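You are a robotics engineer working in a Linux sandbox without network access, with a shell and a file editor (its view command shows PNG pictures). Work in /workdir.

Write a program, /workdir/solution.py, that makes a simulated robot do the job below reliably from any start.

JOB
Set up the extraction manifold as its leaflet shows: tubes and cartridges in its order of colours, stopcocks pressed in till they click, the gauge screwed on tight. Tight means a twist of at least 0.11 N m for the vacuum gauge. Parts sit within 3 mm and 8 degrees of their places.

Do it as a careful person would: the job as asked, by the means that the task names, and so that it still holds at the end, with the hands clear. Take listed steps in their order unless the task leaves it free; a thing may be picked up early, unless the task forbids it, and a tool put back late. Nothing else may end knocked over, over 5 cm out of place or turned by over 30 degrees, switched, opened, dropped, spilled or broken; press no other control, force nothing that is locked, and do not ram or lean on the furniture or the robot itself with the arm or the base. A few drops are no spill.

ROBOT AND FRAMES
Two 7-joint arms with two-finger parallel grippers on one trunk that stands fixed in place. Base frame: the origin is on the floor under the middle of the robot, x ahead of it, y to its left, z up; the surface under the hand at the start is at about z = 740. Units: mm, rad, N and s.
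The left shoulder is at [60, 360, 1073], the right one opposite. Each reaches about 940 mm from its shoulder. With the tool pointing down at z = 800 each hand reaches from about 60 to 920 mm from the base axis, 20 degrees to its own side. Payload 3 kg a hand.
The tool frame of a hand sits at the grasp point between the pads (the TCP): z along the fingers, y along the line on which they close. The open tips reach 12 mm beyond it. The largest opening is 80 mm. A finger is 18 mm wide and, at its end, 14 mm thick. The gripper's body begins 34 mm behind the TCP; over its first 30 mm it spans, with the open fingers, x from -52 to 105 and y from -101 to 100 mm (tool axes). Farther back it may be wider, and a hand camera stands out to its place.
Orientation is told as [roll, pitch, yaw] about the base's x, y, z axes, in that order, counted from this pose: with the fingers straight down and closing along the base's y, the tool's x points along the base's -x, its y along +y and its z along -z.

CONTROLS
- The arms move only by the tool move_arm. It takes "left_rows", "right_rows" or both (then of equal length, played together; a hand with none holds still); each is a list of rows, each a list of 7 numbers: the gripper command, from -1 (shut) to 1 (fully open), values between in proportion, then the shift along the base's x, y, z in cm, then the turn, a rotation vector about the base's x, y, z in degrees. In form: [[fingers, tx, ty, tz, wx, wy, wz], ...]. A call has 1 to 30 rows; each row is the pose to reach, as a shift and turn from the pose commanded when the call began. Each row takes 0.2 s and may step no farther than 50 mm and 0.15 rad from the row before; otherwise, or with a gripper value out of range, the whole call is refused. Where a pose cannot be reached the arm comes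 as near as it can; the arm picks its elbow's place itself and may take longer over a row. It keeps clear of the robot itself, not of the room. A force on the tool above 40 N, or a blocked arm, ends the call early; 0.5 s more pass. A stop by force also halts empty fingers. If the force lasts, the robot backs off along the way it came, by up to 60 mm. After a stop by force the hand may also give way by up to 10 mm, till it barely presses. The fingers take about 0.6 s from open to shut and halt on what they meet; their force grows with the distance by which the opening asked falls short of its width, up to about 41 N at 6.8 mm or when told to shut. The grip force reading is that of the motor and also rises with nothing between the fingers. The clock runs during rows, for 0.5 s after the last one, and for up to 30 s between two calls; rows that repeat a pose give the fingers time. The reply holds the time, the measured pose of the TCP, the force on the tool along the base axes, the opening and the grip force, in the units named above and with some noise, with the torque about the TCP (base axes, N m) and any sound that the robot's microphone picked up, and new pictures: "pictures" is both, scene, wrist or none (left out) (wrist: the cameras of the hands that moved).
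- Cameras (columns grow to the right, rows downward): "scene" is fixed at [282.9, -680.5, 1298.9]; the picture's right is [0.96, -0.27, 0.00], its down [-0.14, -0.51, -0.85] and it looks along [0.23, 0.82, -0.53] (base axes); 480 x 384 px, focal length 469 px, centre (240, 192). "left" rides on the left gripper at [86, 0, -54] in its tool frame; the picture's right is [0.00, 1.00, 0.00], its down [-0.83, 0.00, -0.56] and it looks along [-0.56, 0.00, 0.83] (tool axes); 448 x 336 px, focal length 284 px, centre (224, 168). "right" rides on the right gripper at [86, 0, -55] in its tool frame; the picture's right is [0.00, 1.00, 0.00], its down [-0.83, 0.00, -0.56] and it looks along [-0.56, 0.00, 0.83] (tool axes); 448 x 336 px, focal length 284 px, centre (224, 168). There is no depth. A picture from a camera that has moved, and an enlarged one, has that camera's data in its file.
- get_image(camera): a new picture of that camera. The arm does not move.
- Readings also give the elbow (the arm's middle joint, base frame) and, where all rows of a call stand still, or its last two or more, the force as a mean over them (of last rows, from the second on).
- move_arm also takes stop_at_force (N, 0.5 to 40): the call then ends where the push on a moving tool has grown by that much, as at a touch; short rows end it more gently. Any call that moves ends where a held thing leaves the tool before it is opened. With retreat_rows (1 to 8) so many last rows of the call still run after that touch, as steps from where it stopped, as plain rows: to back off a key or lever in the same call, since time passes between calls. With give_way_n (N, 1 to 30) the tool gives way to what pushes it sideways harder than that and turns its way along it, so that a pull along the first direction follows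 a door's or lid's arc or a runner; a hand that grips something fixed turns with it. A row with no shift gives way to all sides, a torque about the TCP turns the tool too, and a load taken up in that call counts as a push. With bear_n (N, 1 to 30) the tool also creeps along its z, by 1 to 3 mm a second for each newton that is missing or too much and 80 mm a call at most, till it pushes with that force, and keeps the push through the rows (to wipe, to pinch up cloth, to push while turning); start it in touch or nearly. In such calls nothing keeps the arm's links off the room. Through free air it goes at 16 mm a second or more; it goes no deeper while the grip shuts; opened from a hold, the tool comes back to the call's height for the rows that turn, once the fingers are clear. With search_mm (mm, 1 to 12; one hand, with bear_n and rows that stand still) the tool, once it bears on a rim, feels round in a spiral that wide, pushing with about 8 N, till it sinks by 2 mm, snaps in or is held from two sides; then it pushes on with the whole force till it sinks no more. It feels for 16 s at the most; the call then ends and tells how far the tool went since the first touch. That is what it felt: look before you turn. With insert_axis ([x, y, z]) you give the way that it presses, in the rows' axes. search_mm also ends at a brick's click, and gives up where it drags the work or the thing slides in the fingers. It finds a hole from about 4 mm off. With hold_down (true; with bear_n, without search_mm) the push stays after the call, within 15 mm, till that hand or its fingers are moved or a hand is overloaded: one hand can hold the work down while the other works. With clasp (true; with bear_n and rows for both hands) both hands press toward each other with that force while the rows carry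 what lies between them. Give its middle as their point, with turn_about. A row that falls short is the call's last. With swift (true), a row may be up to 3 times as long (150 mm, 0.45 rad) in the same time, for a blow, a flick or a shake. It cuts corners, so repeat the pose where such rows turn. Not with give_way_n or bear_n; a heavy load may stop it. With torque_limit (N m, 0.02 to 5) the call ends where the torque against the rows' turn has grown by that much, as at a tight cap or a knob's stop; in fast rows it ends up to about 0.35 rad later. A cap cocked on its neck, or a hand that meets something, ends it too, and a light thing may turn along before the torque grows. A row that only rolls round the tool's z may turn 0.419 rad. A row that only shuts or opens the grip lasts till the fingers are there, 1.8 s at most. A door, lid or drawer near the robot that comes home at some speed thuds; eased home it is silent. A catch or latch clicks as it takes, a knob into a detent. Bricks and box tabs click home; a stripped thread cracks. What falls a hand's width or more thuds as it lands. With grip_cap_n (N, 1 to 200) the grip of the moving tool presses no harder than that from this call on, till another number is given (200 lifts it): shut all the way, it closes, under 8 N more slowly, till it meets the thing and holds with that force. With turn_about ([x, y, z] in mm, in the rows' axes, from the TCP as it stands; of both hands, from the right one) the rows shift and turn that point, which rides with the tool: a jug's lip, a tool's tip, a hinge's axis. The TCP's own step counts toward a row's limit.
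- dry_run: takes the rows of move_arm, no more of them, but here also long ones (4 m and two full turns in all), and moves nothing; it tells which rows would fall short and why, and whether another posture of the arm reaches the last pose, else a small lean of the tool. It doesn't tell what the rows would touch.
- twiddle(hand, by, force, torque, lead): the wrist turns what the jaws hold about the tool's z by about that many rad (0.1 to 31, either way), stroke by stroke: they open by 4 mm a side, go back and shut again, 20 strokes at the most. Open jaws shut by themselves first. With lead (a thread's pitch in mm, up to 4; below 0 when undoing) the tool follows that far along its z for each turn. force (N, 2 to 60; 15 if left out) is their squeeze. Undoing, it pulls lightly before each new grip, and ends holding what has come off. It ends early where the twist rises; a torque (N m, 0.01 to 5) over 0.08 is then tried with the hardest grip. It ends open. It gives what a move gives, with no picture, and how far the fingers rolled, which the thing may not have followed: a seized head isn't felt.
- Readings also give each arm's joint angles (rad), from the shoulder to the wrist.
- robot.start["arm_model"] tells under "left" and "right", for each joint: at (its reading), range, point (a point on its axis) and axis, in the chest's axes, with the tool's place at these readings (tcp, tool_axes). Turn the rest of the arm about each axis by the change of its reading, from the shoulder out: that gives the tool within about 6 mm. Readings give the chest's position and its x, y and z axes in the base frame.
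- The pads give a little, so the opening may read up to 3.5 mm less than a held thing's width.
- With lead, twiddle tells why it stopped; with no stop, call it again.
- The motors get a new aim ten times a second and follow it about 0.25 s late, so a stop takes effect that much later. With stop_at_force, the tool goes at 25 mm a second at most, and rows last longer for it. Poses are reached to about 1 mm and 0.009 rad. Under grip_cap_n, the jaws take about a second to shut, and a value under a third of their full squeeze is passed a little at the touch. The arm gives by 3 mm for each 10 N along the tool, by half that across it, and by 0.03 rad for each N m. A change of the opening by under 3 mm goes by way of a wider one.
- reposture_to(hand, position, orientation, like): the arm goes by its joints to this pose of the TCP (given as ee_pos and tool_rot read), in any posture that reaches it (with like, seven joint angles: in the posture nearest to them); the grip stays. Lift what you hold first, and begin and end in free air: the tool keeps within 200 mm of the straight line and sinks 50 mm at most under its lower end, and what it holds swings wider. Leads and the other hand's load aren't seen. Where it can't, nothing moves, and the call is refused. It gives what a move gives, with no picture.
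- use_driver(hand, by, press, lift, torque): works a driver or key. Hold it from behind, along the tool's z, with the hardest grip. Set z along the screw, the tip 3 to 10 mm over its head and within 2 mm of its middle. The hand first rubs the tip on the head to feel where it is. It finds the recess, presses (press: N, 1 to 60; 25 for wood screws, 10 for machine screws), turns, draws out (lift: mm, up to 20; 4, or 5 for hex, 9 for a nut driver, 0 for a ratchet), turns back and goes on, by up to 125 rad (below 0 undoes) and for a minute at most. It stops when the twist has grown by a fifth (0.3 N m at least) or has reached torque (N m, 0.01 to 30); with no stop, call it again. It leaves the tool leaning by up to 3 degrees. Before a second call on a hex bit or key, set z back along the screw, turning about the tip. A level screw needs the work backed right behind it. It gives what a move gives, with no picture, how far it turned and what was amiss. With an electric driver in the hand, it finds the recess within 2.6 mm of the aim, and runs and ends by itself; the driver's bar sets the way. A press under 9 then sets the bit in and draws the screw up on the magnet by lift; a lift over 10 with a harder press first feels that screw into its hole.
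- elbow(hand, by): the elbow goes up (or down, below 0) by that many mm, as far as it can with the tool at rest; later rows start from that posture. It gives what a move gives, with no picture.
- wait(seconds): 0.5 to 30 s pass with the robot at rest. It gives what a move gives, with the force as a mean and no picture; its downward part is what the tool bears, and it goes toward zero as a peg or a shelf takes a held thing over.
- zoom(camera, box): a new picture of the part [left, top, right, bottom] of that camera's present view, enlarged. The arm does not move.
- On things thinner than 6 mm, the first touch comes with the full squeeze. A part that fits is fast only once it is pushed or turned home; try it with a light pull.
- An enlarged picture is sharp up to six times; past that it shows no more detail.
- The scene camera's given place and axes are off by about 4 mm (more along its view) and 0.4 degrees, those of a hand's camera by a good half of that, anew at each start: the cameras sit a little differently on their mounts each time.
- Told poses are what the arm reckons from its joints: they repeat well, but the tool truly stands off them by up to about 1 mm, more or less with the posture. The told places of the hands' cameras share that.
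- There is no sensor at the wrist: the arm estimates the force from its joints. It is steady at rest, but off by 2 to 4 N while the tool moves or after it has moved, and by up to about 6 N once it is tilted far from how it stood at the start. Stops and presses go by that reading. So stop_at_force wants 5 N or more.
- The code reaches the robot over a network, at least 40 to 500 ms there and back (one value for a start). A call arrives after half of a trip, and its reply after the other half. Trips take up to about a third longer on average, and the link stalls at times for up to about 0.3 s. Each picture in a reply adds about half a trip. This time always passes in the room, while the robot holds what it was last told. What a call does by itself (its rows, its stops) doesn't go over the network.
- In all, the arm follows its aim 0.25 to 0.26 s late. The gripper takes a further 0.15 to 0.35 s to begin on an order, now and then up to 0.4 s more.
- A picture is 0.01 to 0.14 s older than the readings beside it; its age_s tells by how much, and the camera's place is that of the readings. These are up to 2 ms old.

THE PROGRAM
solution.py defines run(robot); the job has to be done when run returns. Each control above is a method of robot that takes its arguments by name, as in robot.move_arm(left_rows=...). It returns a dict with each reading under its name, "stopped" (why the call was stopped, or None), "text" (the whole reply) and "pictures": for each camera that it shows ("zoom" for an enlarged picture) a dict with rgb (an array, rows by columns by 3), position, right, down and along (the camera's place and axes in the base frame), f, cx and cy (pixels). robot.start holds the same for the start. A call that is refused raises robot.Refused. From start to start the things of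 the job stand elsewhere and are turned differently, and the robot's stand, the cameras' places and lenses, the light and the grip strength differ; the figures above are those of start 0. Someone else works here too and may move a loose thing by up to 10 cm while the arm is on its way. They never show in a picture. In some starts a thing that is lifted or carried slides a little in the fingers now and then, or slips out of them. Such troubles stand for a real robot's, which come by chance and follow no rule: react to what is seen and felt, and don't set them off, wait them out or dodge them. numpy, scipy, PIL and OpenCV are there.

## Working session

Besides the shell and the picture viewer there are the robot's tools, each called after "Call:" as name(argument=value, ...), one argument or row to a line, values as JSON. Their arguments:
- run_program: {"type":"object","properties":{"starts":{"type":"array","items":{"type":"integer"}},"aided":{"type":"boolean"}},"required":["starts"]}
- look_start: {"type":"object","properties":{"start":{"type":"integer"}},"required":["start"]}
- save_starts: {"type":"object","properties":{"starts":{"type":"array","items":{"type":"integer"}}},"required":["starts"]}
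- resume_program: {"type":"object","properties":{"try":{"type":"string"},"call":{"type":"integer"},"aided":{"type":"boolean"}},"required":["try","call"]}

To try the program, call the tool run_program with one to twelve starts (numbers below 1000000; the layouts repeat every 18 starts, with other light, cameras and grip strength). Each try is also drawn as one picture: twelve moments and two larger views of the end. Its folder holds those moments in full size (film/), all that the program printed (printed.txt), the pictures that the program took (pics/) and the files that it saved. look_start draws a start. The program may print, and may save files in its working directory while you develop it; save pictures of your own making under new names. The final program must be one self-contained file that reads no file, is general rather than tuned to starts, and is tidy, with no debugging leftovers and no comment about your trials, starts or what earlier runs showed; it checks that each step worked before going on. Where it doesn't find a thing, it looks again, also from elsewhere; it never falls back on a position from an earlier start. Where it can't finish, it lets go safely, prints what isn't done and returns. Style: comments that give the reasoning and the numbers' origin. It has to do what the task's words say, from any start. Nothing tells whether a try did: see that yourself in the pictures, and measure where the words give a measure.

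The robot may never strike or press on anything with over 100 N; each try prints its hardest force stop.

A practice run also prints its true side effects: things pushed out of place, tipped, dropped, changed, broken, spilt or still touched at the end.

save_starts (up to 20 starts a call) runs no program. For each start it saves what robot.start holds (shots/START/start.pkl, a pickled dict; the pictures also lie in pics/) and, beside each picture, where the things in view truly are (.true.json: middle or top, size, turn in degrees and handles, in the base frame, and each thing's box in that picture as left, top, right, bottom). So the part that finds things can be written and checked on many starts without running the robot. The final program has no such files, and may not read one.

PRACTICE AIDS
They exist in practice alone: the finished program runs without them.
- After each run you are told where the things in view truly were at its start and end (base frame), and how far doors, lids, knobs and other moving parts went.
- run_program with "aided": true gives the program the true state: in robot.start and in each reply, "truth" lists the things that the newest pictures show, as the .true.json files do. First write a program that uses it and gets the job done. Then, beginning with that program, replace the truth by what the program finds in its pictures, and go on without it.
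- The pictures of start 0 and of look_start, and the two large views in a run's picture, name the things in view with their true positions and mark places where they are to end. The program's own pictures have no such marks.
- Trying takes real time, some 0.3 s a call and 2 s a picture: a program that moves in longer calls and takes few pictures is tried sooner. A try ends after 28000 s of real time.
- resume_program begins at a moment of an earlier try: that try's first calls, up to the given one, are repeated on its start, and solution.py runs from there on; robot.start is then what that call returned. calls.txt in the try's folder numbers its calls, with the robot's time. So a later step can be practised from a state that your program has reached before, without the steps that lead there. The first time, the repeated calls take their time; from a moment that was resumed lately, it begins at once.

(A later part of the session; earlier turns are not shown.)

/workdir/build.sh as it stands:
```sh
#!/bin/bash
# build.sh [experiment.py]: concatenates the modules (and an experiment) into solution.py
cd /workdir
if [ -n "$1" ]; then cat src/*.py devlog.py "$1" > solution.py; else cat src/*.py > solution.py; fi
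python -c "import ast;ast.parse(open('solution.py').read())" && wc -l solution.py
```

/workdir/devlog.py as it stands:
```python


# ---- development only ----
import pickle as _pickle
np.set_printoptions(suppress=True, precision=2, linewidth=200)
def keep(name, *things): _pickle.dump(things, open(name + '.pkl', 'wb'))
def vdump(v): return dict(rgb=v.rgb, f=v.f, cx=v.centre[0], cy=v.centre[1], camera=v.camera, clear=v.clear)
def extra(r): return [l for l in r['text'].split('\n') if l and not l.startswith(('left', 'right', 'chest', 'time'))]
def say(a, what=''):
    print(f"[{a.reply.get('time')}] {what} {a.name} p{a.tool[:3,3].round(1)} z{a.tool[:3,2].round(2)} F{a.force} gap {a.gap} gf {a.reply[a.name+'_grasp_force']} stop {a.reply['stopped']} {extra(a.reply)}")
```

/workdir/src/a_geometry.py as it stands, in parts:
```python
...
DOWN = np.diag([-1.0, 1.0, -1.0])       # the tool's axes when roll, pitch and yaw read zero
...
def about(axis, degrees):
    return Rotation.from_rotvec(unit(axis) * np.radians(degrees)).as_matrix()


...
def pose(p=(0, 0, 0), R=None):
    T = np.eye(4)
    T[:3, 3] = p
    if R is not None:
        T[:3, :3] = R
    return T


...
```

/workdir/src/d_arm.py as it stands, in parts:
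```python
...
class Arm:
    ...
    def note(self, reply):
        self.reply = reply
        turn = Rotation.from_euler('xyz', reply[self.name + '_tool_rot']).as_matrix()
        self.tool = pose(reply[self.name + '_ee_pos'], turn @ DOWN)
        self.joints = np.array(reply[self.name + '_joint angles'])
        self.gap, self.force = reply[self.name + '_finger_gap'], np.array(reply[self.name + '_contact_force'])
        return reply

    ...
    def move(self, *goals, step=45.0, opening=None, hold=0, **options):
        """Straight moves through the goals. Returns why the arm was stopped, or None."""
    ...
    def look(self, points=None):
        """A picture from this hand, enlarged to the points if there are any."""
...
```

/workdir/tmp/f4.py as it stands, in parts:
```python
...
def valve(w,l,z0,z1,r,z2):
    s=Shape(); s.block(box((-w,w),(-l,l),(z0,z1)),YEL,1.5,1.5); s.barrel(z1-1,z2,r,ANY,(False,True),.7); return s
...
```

```bash
cd /workdir
cat > x6.py <<'E'
def run(robot):
    L,Rr=Arm(robot,'left'),Arm(robot,'right')
    def tr(n):
        r=robot.get_image(camera='scene'); o=[(t['centre'],t['yaw'],t['tilt']) for t in r['truth'] if n in t['name']]; print('   truth',n,o); return o
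    K=np.array([550,108,746.]); YAW=about(Z,-90)@DOWN
    Rr.move(pose((300,-500,1120),DOWN)); L.note(Rr.reply)
    P=lambda x,y,z,R=YAW:pose(K+(x,y,z),R)
    L.move(P(-41.5,0,250),opening=30,hold=1); say(L,'hover')
    L.move(P(-41.5,0,145)); L.look(K+np.array([[-70,-30,133],[0,30,133]]))
    L.move(P(-41.5,0,118),stop_at_force=10); say(L,'down')
    L.move(L.tool,opening=0,hold=3); say(L,'shut'); print(L.reply['left_moment'])
    L.move(P(-41.5,0,138),step=5,hold=3); say(L,'lifted'); print(L.reply['left_moment']); tr('tank')
    L.move(P(-41.5,0,200),step=20,hold=3); say(L,'lifted'); print(L.reply['left_moment']); tr('tank')
    L.move(P(-41.5,150,200),P(-41.5,0,200),step=30,hold=3); say(L,'moved'); print(L.reply['left_moment']); tr('tank')
    L.move(P(-41.5,0,130),step=20)
    L.move(P(-41.5,0,110),stop_at_force=12); say(L,'set'); tr('tank')
    L.move(L.tool,opening=30,hold=3); L.move(P(-41.5,0,250)); say(L,'off'); t=tr('tank')
    K=np.array([t[0][0][0],t[0][0][1]+29,746.])
    # carrier
    C=np.array([460,338,746.])
    L.move(pose(C+(0,0,250),YAW),pose(C+(0,0,130),YAW)); L.move(pose(C+(0,0,108),YAW),stop_at_force=10); say(L,'at post')
    L.move(L.tool,opening=0,hold=3); say(L,'shut')
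    L.move(pose(C+(0,0,265),YAW),step=25,hold=2); say(L,'lifted'); L.move(P(0,0,265),hold=1); L.look()
    L.move(P(0,0,230),stop_at_force=8); say(L,'in'); L.move(P(0,0,130),step=15); say(L,'in'); L.move(P(0,0,105),stop_at_force=8); say(L,'down'); tr('carrier')
    L.move(L.tool,opening=20,hold=3); L.move(P(0,0,260)); tr('carrier'); L.look(K+np.array([[-60,-110,100],[60,110,100]]))
    # tubes
    for k,j in enumerate((2,0,3,1)):
        B=np.array([550,108,746.])+RACK_PLACES[j]
        L.move(pose(B+(0,0,260),YAW),pose(B+(0,0,120),YAW),opening=26); L.move(pose(B+(0,0,98),YAW),stop_at_force=10); say(L,'at tube')
        L.move(L.tool,opening=0,hold=3,grip_cap_n=20); say(L,'shut')
        L.move(pose(B+(0,0,135),YAW),step=15); L.move(pose(B+(0,0,245),YAW),P(0,PLACES[k],245),P(0,PLACES[k],175),hold=1)
        if k==0: L.look()
        L.move(P(0,PLACES[k],95),stop_at_force=8); say(L,'down')
        L.move(L.tool,opening=21,hold=3); say(L,'open'); L.move(P(0,PLACES[k],260))
    tr('tube'); L.look(K+np.array([[-60,-110,100],[60,110,100]]))
    # lid
    C=np.array([585,338,746.])
    L.move(pose(C+(0,0,260),DOWN),pose(C+(0,0,60),DOWN),opening=30); L.move(pose(C+(0,0,34),DOWN),stop_at_force=10); say(L,'at lid')
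    L.move(L.tool,opening=0,hold=3,grip_cap_n=200); say(L,'shut')
    L.move(pose(C+(0,0,190),DOWN),step=25,hold=2); say(L,'lifted'); L.move(P(0,0,190,DOWN),P(0,0,175,DOWN),hold=1); L.look()
    L.move(P(0,0,150,DOWN),stop_at_force=8); say(L,'down')
    L.move(L.tool,opening=30,hold=3); L.move(P(0,0,260,DOWN)); tr('lid'); tr('tank'); L.look()
E
./build.sh x6.py
```

```text
784 solution.py
```

Call:
run_program(
  starts=[2],
  aided=true,
)

```text
start 2: the program ran to its end; ended at 132 s after 79 calls; force stops 0; side effects: none; picture: runs/012_start2/film.png
truly, at the start (base frame, mm): tube carrier middle [460.0, 338.0, 802.0], turned -90.0 degrees; manifold lid middle [585.0, 338.0, 767.0], turned -90.0 degrees; collection tube middle [610.0, -174.0, 796.0], turned -90.0 degrees; extraction cartridge middle [479.0, 115.0, 755.0], turned 156.0 degrees; collection tube middle [610.0, -90.0, 796.0], turned -90.0 degrees; extraction cartridge middle [356.0, -124.0, 757.0], turned -152.0 degrees; collection tube middle [610.0, -216.0, 796.0], turned -90.0 degrees; extraction cartridge middle [462.0, 217.0, 755.0], turned 84.0 degrees; collection tube middle [610.0, -132.0, 796.0], turned -90.0 degrees; extraction cartridge middle [626.0, 1.0, 755.0], turned -22.0 degrees; stopcock middle [319.0, 15.0, 746.0], turned 24.0 degrees; stopcock middle [627.0, 73.0, 752.0], turned -125.0 degrees; stopcock middle [443.0, -293.0, 746.0], turned -169.0 degrees; stopcock middle [364.0, -204.0, 752.0], turned -11.0 degrees; vacuum gauge middle [335.0, 186.0, 756.0], turned 13.0 degrees; manifold tank middle [550.0, 79.0, 812.0], turned -90.0 degrees
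truly, at the end (base frame, mm): tube carrier middle [540.0, 108.0, 813.0], turned -90.0 degrees; manifold lid middle [513.0, 347.0, 767.0], turned -99.0 degrees; collection tube middle [540.0, 178.0, 811.0], turned -90.0 degrees; extraction cartridge middle [474.0, 116.0, 755.0], turned 160.0 degrees; collection tube middle [540.0, 138.0, 811.0], turned -90.0 degrees; extraction cartridge middle [359.0, -122.0, 756.0], turned -150.0 degrees; collection tube middle [539.0, 80.0, 811.0], turned -90.0 degrees; extraction cartridge middle [459.0, 221.0, 755.0], turned 82.0 degrees; collection tube middle [540.0, 40.0, 811.0], turned -90.0 degrees; extraction cartridge middle [629.0, 0.0, 755.0], turned -22.0 degrees; stopcock middle [319.0, 15.0, 746.0], turned 24.0 degrees; stopcock middle [627.0, 73.0, 752.0], turned -125.0 degrees; stopcock middle [443.0, -293.0, 746.0], turned -169.0 degrees; stopcock middle [364.0, -204.0, 752.0], turned -11.0 degrees; vacuum gauge middle [335.0, 186.0, 756.0], turned 13.0 degrees; manifold tank middle [540.0, 79.0, 812.0], turned -90.0 degrees
d; the commanded pose now lies on the row's line, as far along as the tool got ["stopped in row 2 (left hand): the force on the tool changed by as much as was asked; the commanded pose now lies on the row's line, as far along as the tool got"]
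[76.3] open left p[539.9 136.  857.5] z[ 0.  0. -1.] F[-2.  -1.3 -1.5] gap 20.6 gf 0.1 stop None []
[83.6] at tube left p[ 609.8 -216.5  843.8] z[ 0.  0. -1.] F[-0.1  0.  -1.4] gap 25.6 gf 0.1 stop None []
[85.7] shut left p[ 609.9 -216.4  843.8] z[ 0.  0. -1.] F[-1.  -0.3  0.1] gap 15.5 gf 18.9 stop None []
[94.1] down left p[540.5  78.3 858.6] z[-0.  0. -1.] F[-0.6 -1.1 -0.4] gap 15.5 gf 19.5 stop stopped in row 2 (left hand): the force on the tool changed by as much as was asked; the commanded pose now lies on the row's line, as far along as the tool got ["stopped in row 2 (left hand): the force on the tool changed by as much as was asked; the commanded pose now lies on the row's line, as far along as the tool got"]
[96.5] open left p[540.2  79.  858.8] z[-0.  0. -1.] F[ 0.1  0.3 -2.3] gap 19.0 gf 0.0 stop None []
[102.2] at tube left p[ 609.7 -132.1  843.1] z[ 0. -0. -1.] F[-3.7 -0.4 -1.1] gap 26.0 gf 0.1 stop None []
[104.3] shut left p[ 609.9 -132.1  843.3] z[ 0. -0. -1.] F[-2.4 -0.8 -0.7] gap 15.5 gf 17.6 stop None []
[111.8] down left p[540.6  38.7 858.3] z[ 0. -0. -1.] F[-0.8  1.3 -0.8] gap 15.5 gf 17.7 stop stopped in row 2 (left hand): the force on the tool changed by as much as was asked; the commanded pose now lies on the row's line, as far along as the tool got ["stopped in row 2 (left hand): the force on the tool changed by as much as was asked; the commanded pose now lies on the row's line, as far along as the tool got"]
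[113.7] open left p[540.5  38.7 858.3] z[ 0. -0. -1.] F[-3.  -0.5 -1.6] gap 20.6 gf 0.0 stop None []
   truth tube [([540.0, 108.0, 813.0], -90.0, 0), ([540.0, 178.0, 811.0], -90.0, 0), ([540.0, 138.0, 811.0], -90.0, 0), ([539.0, 80.0, 811.0], -90.0, 0), ([540.0, 40.0, 811.0], -90.0, 0)]
[120.8] at lid left p[585.2 338.1 779.6] z[-0.  0. -1.] F[-1.2  0.6  0.7] gap 29.5 gf 0.1 stop None []
[122.6] shut left p[585.2 338.2 779.6] z[-0.  0. -1.] F[-2.2  1.1  0.9] gap 0.0 gf 24.1 stop None []
[125.0] lifted left p[584.3 337.6 935.7] z[-0.  0. -1.] F[ 0.  -0.6 -1.2] gap 0.0 gf 24.0 stop None []
[128.8] down left p[540.3 108.1 895.4] z[-0.  0. -1.] F[-0.9 -1.   1.9] gap 0.0 gf 24.2 stop None []
   truth lid [([513.0, 347.0, 767.0], -99.0, 0)]
   truth tank [([540.0, 79.0, 812.0], -90.0, 0)]
```

```bash
cd /workdir && cat runs/012_start2/printed.txt | cut -c1-260 | head -80; ls runs/012_start2 runs/012_start2/pics runs/012_start2/film
```

```text
[5.5] hover left p[508.4 107.9 996.3] z[-0.  0. -1.] F[-2.3 -0.2  0.2] gap 30.5 gf 0.1 stop None []
[8.4] down left p[508.9 107.9 863.4] z[-0. -0. -1.] F[-2.9 -0.9 -0.4] gap 30.5 gf 0.1 stop None []
[10.1] shut left p[509.9 107.9 863.5] z[ 0.  0. -1.] F[ 1.6 -0.5 -0.4] gap 8.0 gf 31.4 stop None []
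[-0.21, -0.01, -0.27]
[12.3] lifted left p[507.1 108.  883.8] z[-0. -0. -1.] F[ -2.9  -0.7 -19.1] gap 8.8 gf 30.8 stop None []
[0.27, 0.55, -0.3]
   truth tank [([544.0, 78.0, 830.0], -90.0, 3)]
[14.4] lifted left p[508.8 107.9 946.3] z[ 0.01  0.   -1.  ] F[ -0.8  -1.2 -18.6] gap 9.0 gf 30.9 stop None []
[0.12, 0.48, -0.18]
   truth tank [([545.0, 79.0, 893.0], -90.0, 3)]
[18.1] moved left p[508.6 108.2 945.7] z[ 0.  0. -1.] F[ -1.8   0.4 -16.9] gap 9.0 gf 30.9 stop None []
[0.03, 0.6, -0.04]
   truth tank [([545.0, 79.0, 892.0], -90.0, 3)]
[20.9] set left p[507.8 107.8 868.9] z[-0.  0. -1.] F[-7.   0.1 -9.2] gap 9.0 gf 31.3 stop stopped in row 1 (left hand): the force on the tool changed by as much as was asked; the commanded pose now lies on the row's line, as far along as the tool got ["stoppe
   truth tank [([544.0, 79.0, 815.0], -90.0, 4)]
[23.9] off left p[508.1 107.8 995.6] z[-0. -0. -1.] F[-1.3 -0.4 -3.4] gap 30.0 gf 0.1 stop None []
   truth tank [([540.0, 79.0, 812.0], -90.0, 0)]
[27.8] at post left p[460.  337.6 853.5] z[-0.  0. -1.] F[-1.  -0.3  0.8] gap 30.0 gf 0.0 stop None []
[29.5] shut left p[460.1 337.7 853.4] z[-0.  0. -1.] F[-0.9  0.7  1.4] gap 13.9 gf 31.3 stop None []
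[31.9] lifted left p[ 459.9  338.4 1011.3] z[-0.  0. -1.] F[-1.6 -1.5 -3. ] gap 13.7 gf 31.5 stop None []
[36.0] in left p[540.4 108.2 975.8] z[-0.  0. -1.] F[-2.7 -1.8  0.3] gap 13.7 gf 31.0 stop None []
[38.0] in left p[539.9 108.2 875.5] z[ 0.01 -0.   -1.  ] F[-1.4 -1.2 -0.5] gap 13.7 gf 30.8 stop None []
[39.5] down left p[540.7 108.2 864.2] z[ 0. -0. -1.] F[-1.5 -2.8 -2.2] gap 13.9 gf 31.5 stop stopped in row 1 (left hand): the force on the tool changed by as much as was asked; the commanded pose now lies on the row's line, as far along as the tool got ["stop
   truth carrier [([541.0, 109.0, 813.0], -90.0, 0)]
   truth carrier [([540.0, 109.0, 813.0], -90.0, 0)]
[46.9] at tube left p[ 610.3 -174.5  844.5] z[-0.01 -0.   -1.  ] F[-0.7 -0.6 -0.4] gap 25.8 gf 0.1 stop None []
[49.1] shut left p[ 610.3 -174.3  843.9] z[-0.01  0.   -1.  ] F[-1.6 -0.5 -2.1] gap 15.5 gf 17.9 stop None []
[57.1] down left p[541.  176.6 859. ] z[-0.  0. -1.] F[-0.5 -1.6 -0.7] gap 15.5 gf 18.5 stop stopped in row 2 (left hand): the force on the tool changed by as much as was asked; the commanded pose now lies on the row's line, as far along as the tool got ["stop
[59.1] open left p[540.2 177.5 858.9] z[-0.  0. -1.] F[-1.7  0.7 -1.8] gap 21.4 gf 0.2 stop None []
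[64.9] at tube left p[609.6 -89.7 842.9] z[-0. -0. -1.] F[-1.3  0.9  0.2] gap 26.5 gf 0.1 stop None []
[66.8] shut left p[609.6 -89.7 843. ] z[-0. -0. -1.] F[-2.1 -0.5 -0.4] gap 15.5 gf 18.5 stop None []
[74.5] down left p[540.7 136.6 857.5] z[ 0.  0. -1.] F[-1.3 -1.6 -0.9] gap 15.5 gf 18.5 stop stopped in row 2 (left hand): the force on the tool changed by as much as was asked; the commanded pose now lies on the row's line, as far along as the tool got ["stop
[76.3] open left p[539.9 136.  857.5] z[ 0.  0. -1.] F[-2.  -1.3 -1.5] gap 20.6 gf 0.1 stop None []
[83.6] at tube left p[ 609.8 -216.5  843.8] z[ 0.  0. -1.] F[-0.1  0.  -1.4] gap 25.6 gf 0.1 stop None []
[85.7] shut left p[ 609.9 -216.4  843.8] z[ 0.  0. -1.] F[-1.  -0.3  0.1] gap 15.5 gf 18.9 stop None []
[94.1] down left p[540.5  78.3 858.6] z[-0.  0. -1.] F[-0.6 -1.1 -0.4] gap 15.5 gf 19.5 stop stopped in row 2 (left hand): the force on the tool changed by as much as was asked; the commanded pose now lies on the row's line, as far along as the tool got ["stop
[96.5] open left p[540.2  79.  858.8] z[-0.  0. -1.] F[ 0.1  0.3 -2.3] gap 19.0 gf 0.0 stop None []
[102.2] at tube left p[ 609.7 -132.1  843.1] z[ 0. -0. -1.] F[-3.7 -0.4 -1.1] gap 26.0 gf 0.1 stop None []
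[104.3] shut left p[ 609.9 -132.1  843.3] z[ 0. -0. -1.] F[-2.4 -0.8 -0.7] gap 15.5 gf 17.6 stop None []
[111.8] down left p[540.6  38.7 858.3] z[ 0. -0. -1.] F[-0.8  1.3 -0.8] gap 15.5 gf 17.7 stop stopped in row 2 (left hand): the force on the tool changed by as much as was asked; the commanded pose now lies on the row's line, as far along as the tool got ["sto
[113.7] open left p[540.5  38.7 858.3] z[ 0. -0. -1.] F[-3.  -0.5 -1.6] gap 20.6 gf 0.0 stop None []
   truth tube [([540.0, 108.0, 813.0], -90.0, 0), ([540.0, 178.0, 811.0], -90.0, 0), ([540.0, 138.0, 811.0], -90.0, 0), ([539.0, 80.0, 811.0], -90.0, 0), ([540.0, 40.0, 811.0], -90.0, 0)]
[120.8] at lid left p[585.2 338.1 779.6] z[-0.  0. -1.] F[-1.2  0.6  0.7] gap 29.5 gf 0.1 stop None []
[122.6] shut left p[585.2 338.2 779.6] z[-0.  0. -1.] F[-2.2  1.1  0.9] gap 0.0 gf 24.1 stop None []
[125.0] lifted left p[584.3 337.6 935.7] z[-0.  0. -1.] F[ 0.  -0.6 -1.2] gap 0.0 gf 24.0 stop None []
[128.8] down left p[540.3 108.1 895.4] z[-0.  0. -1.] F[-0.9 -1.   1.9] gap 0.0 gf 24.2 stop None []
   truth lid [([513.0, 347.0, 767.0], -99.0, 0)]
   truth tank [([540.0, 79.0, 812.0], -90.0, 0)]
runs/012_start2:
calls.txt
film
film.png
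pics
printed.txt
solution.py

runs/012_start2/film:
00_0s.png
01_12s.png
02_18s.png
03_30s.png
04_40s.png
05_57s.png
06_71s.png
07_91s.png
08_102s.png
09_115s.png
10_131s.png
11_132s.png

runs/012_start2/pics:
000_left.json
000_left.png
000_right.json
000_right.png
000_scene.json
000_scene.png
005_zoom.json
005_zoom.png
010_scene.json
010_scene.png
012_scene.json
012_scene.png
014_scene.json
014_scene.png
017_scene.json
017_scene.png
020_scene.json
020_scene.png
027_zoom.json
027_zoom.png
032_scene.json
032_scene.png
035_scene.json
035_scene.png
036_zoom.json
036_zoom.png
043_zoom.json
043_zoom.png
081_scene.json
081_scene.png
082_zoom.json
082_zoom.png
089_zoom.json
089_zoom.png
094_scene.json
094_scene.png
095_scene.json
095_scene.png
096_zoom.json
096_zoom.png
```

```bash
cd /workdir && cat src/a_geometry.py src/b_fitting.py
```

```text
import itertools

import cv2
import numpy as np
from scipy.spatial.transform import Rotation

# --------------------------------------------------------------------------------------------------
# Geometry. A pose is a 4 x 4 matrix; lengths are in mm, angles in degrees unless a name says rad.
# --------------------------------------------------------------------------------------------------

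X, Y, Z = np.eye(3)
DOWN = np.diag([-1.0, 1.0, -1.0])       # the tool's axes when roll, pitch and yaw read zero


def unit(v):
    v = np.asarray(v, float)
    return v / np.maximum(np.linalg.norm(v, axis=-1, keepdims=True), 1e-12)


def about(axis, degrees):
    return Rotation.from_rotvec(unit(axis) * np.radians(degrees)).as_matrix()


def rotvec(R):
    return Rotation.from_matrix(R).as_rotvec()


def pose(p=(0, 0, 0), R=None):
    T = np.eye(4)
    T[:3, 3] = p
    if R is not None:
        T[:3, :3] = R
    return T


def inverse(T):
    return pose(-T[:3, :3].T @ T[:3, 3], T[:3, :3].T)


def carry(T, points):
    return np.asarray(points, float) @ T[:3, :3].T + T[:3, 3]


def shifted(T, shift):
    return pose(T[:3, 3] + shift, T[:3, :3])


def axes(z, x):
    """Right-handed axes with this z, and with x as near to the given one as can be."""
    z = unit(z)
    y = unit(np.cross(z, x))
    return np.column_stack([np.cross(y, z), y, z])


def heading(v):
    return np.degrees(np.arctan2(v[1], v[0]))


def angle(a, b):
    return np.degrees(np.arccos(np.clip(unit(a) @ unit(b), -1, 1)))


def wrapped(degrees, period=360):
    return (degrees + period / 2) % period - period / 2


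class Solid:
    """A box, or (if round) a cylinder along its own z."""

    def __init__(self, T, half, round_=False):
        self.T, self.half, self.round = T, np.asarray(half, float), round_

    def at(self, T):
        return Solid(T @ self.T, self.half, self.round)

    def distance(self, points):
        """Signed distance of the points from the surface."""
        q = np.abs((points - self.T[:3, 3]) @ self.T[:3, :3])
        if self.round:
            d = np.stack([np.hypot(q[..., 0], q[..., 1]) - self.half[0], q[..., 2] - self.half[2]], -1)
        else:
            d = q - self.half
        return np.sqrt((np.maximum(d, 0) ** 2).sum(-1)) + np.minimum(d.max(-1), 0)

    def hides(self, eye, points, shrink):
        """Which points lie behind this solid, shrunk a little so that it spares its own outline."""
        half = np.maximum(self.half - shrink, 0.01)
        o = (eye - self.T[:3, 3]) @ self.T[:3, :3]
        d = (points - eye) @ self.T[:3, :3]
        d = np.where(np.abs(d) < 1e-9, 1e-9, d)
        a, b = (-half - o) / d, (half - o) / d
        enter, leave = np.minimum(a, b).max(1), np.maximum(a, b).min(1)
        if self.round:
            dd, od = (d[:, :2] ** 2).sum(1), d[:, :2] @ o[:2]
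            root = np.sqrt(np.maximum(od ** 2 - dd * (o[:2] @ o[:2] - half[0] ** 2), 0))
            enter, leave = np.maximum(enter, (-od - root) / dd), np.minimum(leave, (-od + root) / dd)
        return (enter < leave) & (enter < 1) & (leave > 0)

    def skin(self, step):
        """Points on the surface, at most `step` apart."""
        ticks = [np.linspace(-h, h, int(np.ceil(2 * h / step)) + 1) for h in self.half]
        if self.round:
            r = self.half[0]
            t = np.linspace(0, 2 * np.pi, max(8, int(np.ceil(2 * np.pi * r / step))), endpoint=False)
            points = [(r * np.cos(a), r * np.sin(a), z) for a in t for z in ticks[2]]
            points += [(0, 0, -self.half[2]), (0, 0, self.half[2])]
        else:
            points = np.array(list(itertools.product(*ticks)))
            points = points[(np.abs(points) > self.half - 1e-6).any(1)]
        return carry(self.T, points)


def box(x, y, z):
    """The box that spans these three ranges."""
    spans = np.array([x, y, z], float)
    return Solid(pose(spans.mean(1)), np.abs(spans[:, 1] - spans[:, 0]) / 2)


def rod(start, end, radius):
    start, end = np.asarray(start, float), np.asarray(end, float)
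    way = unit(end - start)
    R = axes(way, X if abs(way[0]) < 0.9 else Y)
    return Solid(pose((start + end) / 2, R), (radius, radius, np.linalg.norm(end - start) / 2), True)


def clearance(points, solids, far=60.0):
    """The least distance from each set of points (sets by points by 3) to the solids, up to `far`."""
    middle = (points.max(1) + points.min(1)) / 2
    radius = np.linalg.norm(points - middle[:, None], axis=2).max(1)
    least = np.full(len(points), far)
    for solid in solids:
        near = solid.distance(middle) - radius < least
        if near.any():
            least[near] = np.minimum(least[near], solid.distance(points[near]).min(1))
    return least


# --------------------------------------------------------------------------------------------------
# Pictures, and fitting a shape's outline to them
# --------------------------------------------------------------------------------------------------

# What changes across an edge, as weights on (brightness, red against green, yellow against blue)
# for the inner side against the outer one. ANY takes a change of whatever kind.
BRIGHT, DARK, ANY = (1, 0, 0), (-1, 0, 0), (0, 0, 0)


def sample(image, pixels):
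    """The image at these (column, row) places; pixel centres lie at halves."""
    if not pixels.size:
        return np.zeros(pixels.shape[:-1] + image.shape[2:], image.dtype)
    where = np.ascontiguousarray(np.clip(pixels, -9, 1e4).reshape(-1, pixels.shape[-2], 2) - 0.5, np.float32)
    values = cv2.remap(image, where, None, cv2.INTER_LINEAR, borderMode=cv2.BORDER_REPLICATE)
    return values.reshape(pixels.shape[:-1] + image.shape[2:])


def tones(rgb):
    """Brightness and two colour differences of white-balanced pixels (white is 1).

    The differences are divided by the brightness, so that shade does not change them; the 0.15
    keeps the grain of dark pixels from counting as colour.
    """
    r, g, b = np.moveaxis(rgb, -1, 0)
    light = (r + g + b) / 3
    return np.stack([light, (r - g) / (light + 0.15), ((r + g) / 2 - b) / (light + 0.15)], -1)


def contrast(fall, change):
    """How strongly these falls of the tones show the expected change."""
    fall = fall * np.float32((1.0, 0.8, 0.8))           # the colour differences are the grainier
    return np.where(change.any(-1), (fall * np.float32(change)).sum(-1), np.sqrt((fall * fall).sum(-1)))


class View:
    """A picture with its camera's pose (axes: right, down, along), less what the fingers cover."""

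    def __init__(self, picture, camera, white, covers=()):
        self.rgb, self.camera, self.eye = picture['rgb'], camera, camera[:3, 3]
        self.f, self.centre = picture['f'], np.array([picture['cx'], picture['cy']])
        self.tones = tones(cv2.GaussianBlur(self.rgb.astype(np.float32), (0, 0), 0.8) / np.float32(white))
        self.clear = np.zeros(self.rgb.shape[:2], np.uint8)
        self.clear[4:-4, 4:-4] = 1
        for solid in covers:
            corners = np.clip(self.pixels(solid.skin(1000)), -2e4, 2e4).astype(np.int32)
            cv2.fillConvexPoly(self.clear, cv2.convexHull(corners), 0)

    def depth(self, points):
        return (points - self.eye) @ self.camera[:3, 2]

    def pixels(self, points):
        q = (np.asarray(points, float) - self.eye) @ self.camera[:3, :3]
        return self.centre + self.f * q[..., :2] / np.maximum(q[..., 2:], 1e-3)

    def point(self, pixels, height):
        """Where the pixels' lines of sight come down to that height."""
        sight = (np.asarray(pixels) - self.centre) / self.f @ self.camera[:3, :2].T + self.camera[:3, 2]
        return self.eye + sight * (height - self.eye[2]) / np.minimum(sight[..., 2:], -1e-3)

    def shows(self, points, screens=()):
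        """Which points are in the picture, and hidden neither by the fingers nor by the screens."""
        points = np.asarray(points, float)
        seen = sample(self.clear, self.pixels(points)) > 0
        for solid in screens:
            if seen.any():
                seen[seen] = ~solid.hides(self.eye, points[seen], 0.0)
        return seen

    def at(self, points):
        return sample(self.tones, self.pixels(points))

    def across(self, points, tangents, inward):
        """The directions in the picture along edges, and across them from the inside out."""
        start = self.pixels(points)
        along = unit(self.pixels(points + 0.1 * tangents) - start)
        normal = along[:, ::-1] * (1, -1)
        side = (normal * (self.pixels(points + 0.1 * inward) - start)).sum(1, keepdims=True)
        return along, np.where(side > 0, -normal, normal)


class Shape:
    """A thing's solids, and those of its edges that show well in a picture."""

    def __init__(self):
        self.solids, self.marks, self.boxes, self.barrels = [], [], [], []

    def line(self, start, end, inward, change, face=(0, 0, 0), step=2.0):
        """A straight edge; if it lies on a face, that face's normal tells from where it is seen."""
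        start, end = np.asarray(start, float), np.asarray(end, float)
        n = max(3, int(np.linalg.norm(end - start) / step))
        for t in (np.arange(n) + 0.5) / n:
            self.marks.append([start + t * (end - start), unit(end - start), inward, change, face])

    def polygon(self, corners, change, face=Z, step=2.0):
        """The sides of a convex patch on a face."""
        corners = np.asarray(corners, float)
        for start, end in zip(corners, np.roll(corners, -1, 0)):
            inward = unit(np.cross(face, end - start))
            self.line(start, end, inward * np.sign(inward @ (corners.mean(0) - start)), change, face, step)

    def circle(self, centre, radius, change, count=24):
        """A circle on a face that looks along z."""
        for t in np.arange(count) * 2 * np.pi / count:
            out = np.array([np.cos(t), np.sin(t), 0])
            self.marks.append([centre + radius * out, np.cross(Z, out), -out, change, Z])

    def band(self, z, radius, inward, change, count=32):
        """The border of a band of colour round a barrel; `inward` is +1 if the band lies above it."""
        for t in np.arange(count) * 2 * np.pi / count:
            out = np.array([np.cos(t), np.sin(t), 0])
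            self.marks.append([z * Z + radius * out, np.cross(Z, out), inward * Z, change, out])

    def block(self, solid, change, bevel=0.0, step=2.0):
        self.solids.append(solid)
        self.boxes.append((solid, change, bevel, step))

    def barrel(self, low, high, radius, change, ends=(True, True), step=1.5):
        """A cylinder along z; `ends` tells whether its low and its high rim belong to its outline."""
        self.solids.append(rod(low * Z, high * Z, radius))
        self.barrels.append((low, high, radius, change, ends, step))

    def outline(self, eye):
        """Points, tangents, inward directions and changes of the edges that are seen from the eye."""
        parts = []

        def add(points, tangents, inward, change):
            parts.append(np.stack(np.broadcast_arrays(points, tangents, inward, np.array(change, float)), 1))

        if self.marks:
            marks = np.array(self.marks, float)
            facing = (unit(eye - marks[:, 0]) * marks[:, 4]).sum(1)
            parts.append(marks[(facing > 0.25) | ~marks[:, 4].any(1), :4])
        for solid, change, bevel, step in self.boxes:
            R, half, e = solid.T[:3, :3], solid.half, carry(inverse(solid.T), eye)
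            for k, s, t in itertools.product(range(3), (-1, 1), (-1, 1)):
                i, j = (k + 1) % 3, (k + 2) % 3
                if (s * e[i] > half[i]) != (t * e[j] > half[j]):        # one face shows, one does not
                    along, corner = np.eye(3)[k], np.zeros(3)
                    corner[i], corner[j] = s * (half[i] - bevel), t * (half[j] - bevel)
                    out = unit(np.cross(along, e - corner))
                    out *= np.sign(out @ corner)
                    reach = half[k] - bevel - 0.5
                    ticks = np.linspace(-reach, reach, max(3, int(2 * reach / step)))[:, None]
                    add(carry(solid.T, corner + bevel * out + ticks * along), R @ along, -R @ out, change)
        for low, high, radius, change, ends, step in self.barrels:
            off = np.hypot(eye[0], eye[1])
            if off > 1.2 * radius:
                ticks = np.linspace(low + 0.7, high - 0.7, max(3, int((high - low) / step)))[:, None]
                for side in (-1, 1):
                    t = np.arctan2(eye[1], eye[0]) + side * np.arccos(radius / off)
                    out = np.array([np.cos(t), np.sin(t), 0])
                    add(radius * out + ticks * Z, Z, -out, change)
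            t = np.linspace(0, 2 * np.pi, max(12, int(2 * np.pi * radius / step * 1.3)), endpoint=False)
            out = np.column_stack([np.cos(t), np.sin(t), 0 * t])
            for z, sign, used in ((low, -1, ends[0]), (high, 1, ends[1])):
                rim = radius * out + z * Z
                sight = unit(eye - rim)
                wall = (sight * out).sum(1)
                keep = ((wall > 0) != (sign * sight[:, 2] > 0)) & (np.abs(wall) > 0.12) & used
                add(rim[keep], np.cross(Z, out[keep]), -out[keep] - sign * Z, change)
        edges = np.concatenate(parts)
        for solid in self.solids:
            edges = edges[~solid.hides(eye, edges[:, 0], 0.35)]
        return edges


class Trace:
    """The steps in a picture that lie across a shape's edges, within `reach` mm of each edge point."""

    def __init__(self, shape, T, view, reach, screens=()):
        edges = shape.outline(carry(inverse(T), view.eye))
        edges = edges[view.shows(carry(T, edges[:, 0]), screens)]
        self.view, self.local = view, edges[:, 0]
        if not len(edges):
            return
        points, R = carry(T, self.local), T[:3, :3]
        self.start, self.scale = view.pixels(points), view.depth(points) / view.f       # mm a pixel
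        along, self.normal = view.across(points, edges[:, 1] @ R.T, edges[:, 2] @ R.T)
        half = int(np.clip(reach / np.median(self.scale), 3, 70)) + 2
        steps = np.arange(-half, half + 1.0)
        ray = self.start[:, None] + steps[:, None] * self.normal[:, None]
        profile = sum(sample(view.tones, ray + k * along[:, None]) for k in (-2, -1, 0, 1, 2)) / 5
        strength = contrast(profile[:, :-2] - profile[:, 2:], edges[:, None, 3])
        before, here, after = strength[:, :-2], strength[:, 1:-1], strength[:, 2:]
        bend = np.minimum(before - 2 * here + after, -1e-6)
        self.offset = (steps[2:-2] + np.clip((before - after) / (2 * bend), -0.5, 0.5)) * self.scale[:, None]
        # A step of a twentieth of white counts half: grain stays well below it.
        self.weight = np.where((here >= before) & (here > after) & (here > 0),
                               here ** 2 / (here ** 2 + 0.05 ** 2), 0)

    def moved(self, points):
        """How far these places of the edge points lie from where they were traced, across the edge."""
        return ((self.view.pixels(points) - self.start) * self.normal).sum(-1) * self.scale

    def pull(self, moved, width):
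        """For each point, how far off the likeliest step is, and how much it counts."""
        gap = self.offset - moved[:, None]
        width = np.maximum(width, 0.7 * self.scale)[:, None]
        w = self.weight * np.exp(-0.5 * (gap / width) ** 2)
        total = w.sum(1)
        return (w * gap).sum(1) / (total + 1e-9), total / (total + 0.3), w.max(1)


def nudged(T, step, pivot):
    """The pose shifted by step[:3] and turned about the pivot by the rotation vector step[3:] (deg)."""
    R = Rotation.from_rotvec(np.radians(step[3:])).as_matrix()
    return pose(pivot + R @ (T[:3, 3] - pivot) + step[:3], R @ T[:3, :3])


def fit(shape, guess, views, reach, spread, basis=np.eye(3), screens=(), pivot=(0, 0, 0), rounds=3):
    """The pose near the guess at which the shape's edges lie on steps in the pictures.

    `spread` tells how far the guess may be off along and about the columns of `basis`, turning about
    the shape's point `pivot`. Each edge point is drawn to the steps near it, and "near" shrinks from
    `reach` to a fifth of a mm. Returns the pose and the share of edge points that found a step.
    """
    frame_ = np.kron(np.eye(2), basis) * np.asarray(spread, float)
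    pivot = carry(guess, pivot)
    T, state, share = guess, np.zeros(6), 0.0
    for round_ in range(rounds):
        near = max(reach / 2.5 ** round_, 0.6)
        traces = [t for t in (Trace(shape, T, v, near, screens) for v in views) if len(t.local)]
        if sum(len(t.local) for t in traces) < 8:
            return T, 0.0
        for width in np.geomspace(near / 2, max(near / 8, 0.2), 7):
            probes = [nudged(guess, frame_ @ (state + 1e-3 * e), pivot) for e in np.eye(6)]
            normal, drive, found = np.eye(6), -state, []
            for trace in traces:
                moved = trace.moved(carry(T, trace.local))
                slope = np.array([trace.moved(carry(P, trace.local)) - moved for P in probes]).T / 1e-3
                gap, weight, best = trace.pull(moved, width)
                # Neighbouring points share their errors, so each counts as if it were 0.5 mm off.
                weight = weight / (0.5 ** 2 + trace.scale ** 2)
                normal, drive = normal + (slope.T * weight) @ slope, drive + slope.T @ (weight * gap)
                found.append(best)
            state = state + np.linalg.solve(normal, drive)
            T = nudged(guess, frame_ @ state, pivot)
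        share = float(np.concatenate(found).mean())
    return T, share



def search(shape, guesses, views, span, step, count=1):
    """The best few of the guesses, each shifted over a level grid, as (score, pose).

    The score, up to 1, tells how many of the shape's edge points have the right change of tone
    between one step inside and one step outside of them.
    """
    ticks = [np.arange(-(s // step), s // step + 1) * step for s in np.broadcast_to(span, 2)]
    shifts = np.stack(np.meshgrid(*ticks, [0]), -1).reshape(-1, 3)

    def scores(T, places, most):
        total, seen = np.zeros(len(places)), np.full(len(places), 1e-9)
        for view in views:
            edges = shape.outline(carry(inverse(T), view.eye))
            edges = edges[np.linspace(0, len(edges) - 1, most).astype(int)]
            points = carry(T, edges[:, 0])
            normal = view.across(points, edges[:, 1] @ T[:3, :3].T, edges[:, 2] @ T[:3, :3].T)[1]
            normal *= np.maximum(0.8 * step * view.f / view.depth(points), 1.2)[:, None]
            pixels = view.pixels(places[:, None] + points)
            fall = contrast(sample(view.tones, pixels - normal) - sample(view.tones, pixels + normal), edges[:, 3])
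            clear = sample(view.clear, pixels)
            total += (clear * fall / (np.abs(fall) + 0.1)).mean(1)
            seen += clear.mean(1)
        return total / np.maximum(seen, 0.8)

    found = []
    for T in guesses:
        # A first pass with few edge points leaves only the promising places for the full count.
        places = shifts[np.argsort(-scores(T, shifts, 40))[:150]] if len(shifts) > 300 else shifts
        score = scores(T, places, 160)
        found += [(score[k], shifted(T, places[k])) for k in np.argsort(-score)[:count]]
    return sorted(found, key=lambda hit: -hit[0])[:count]
```

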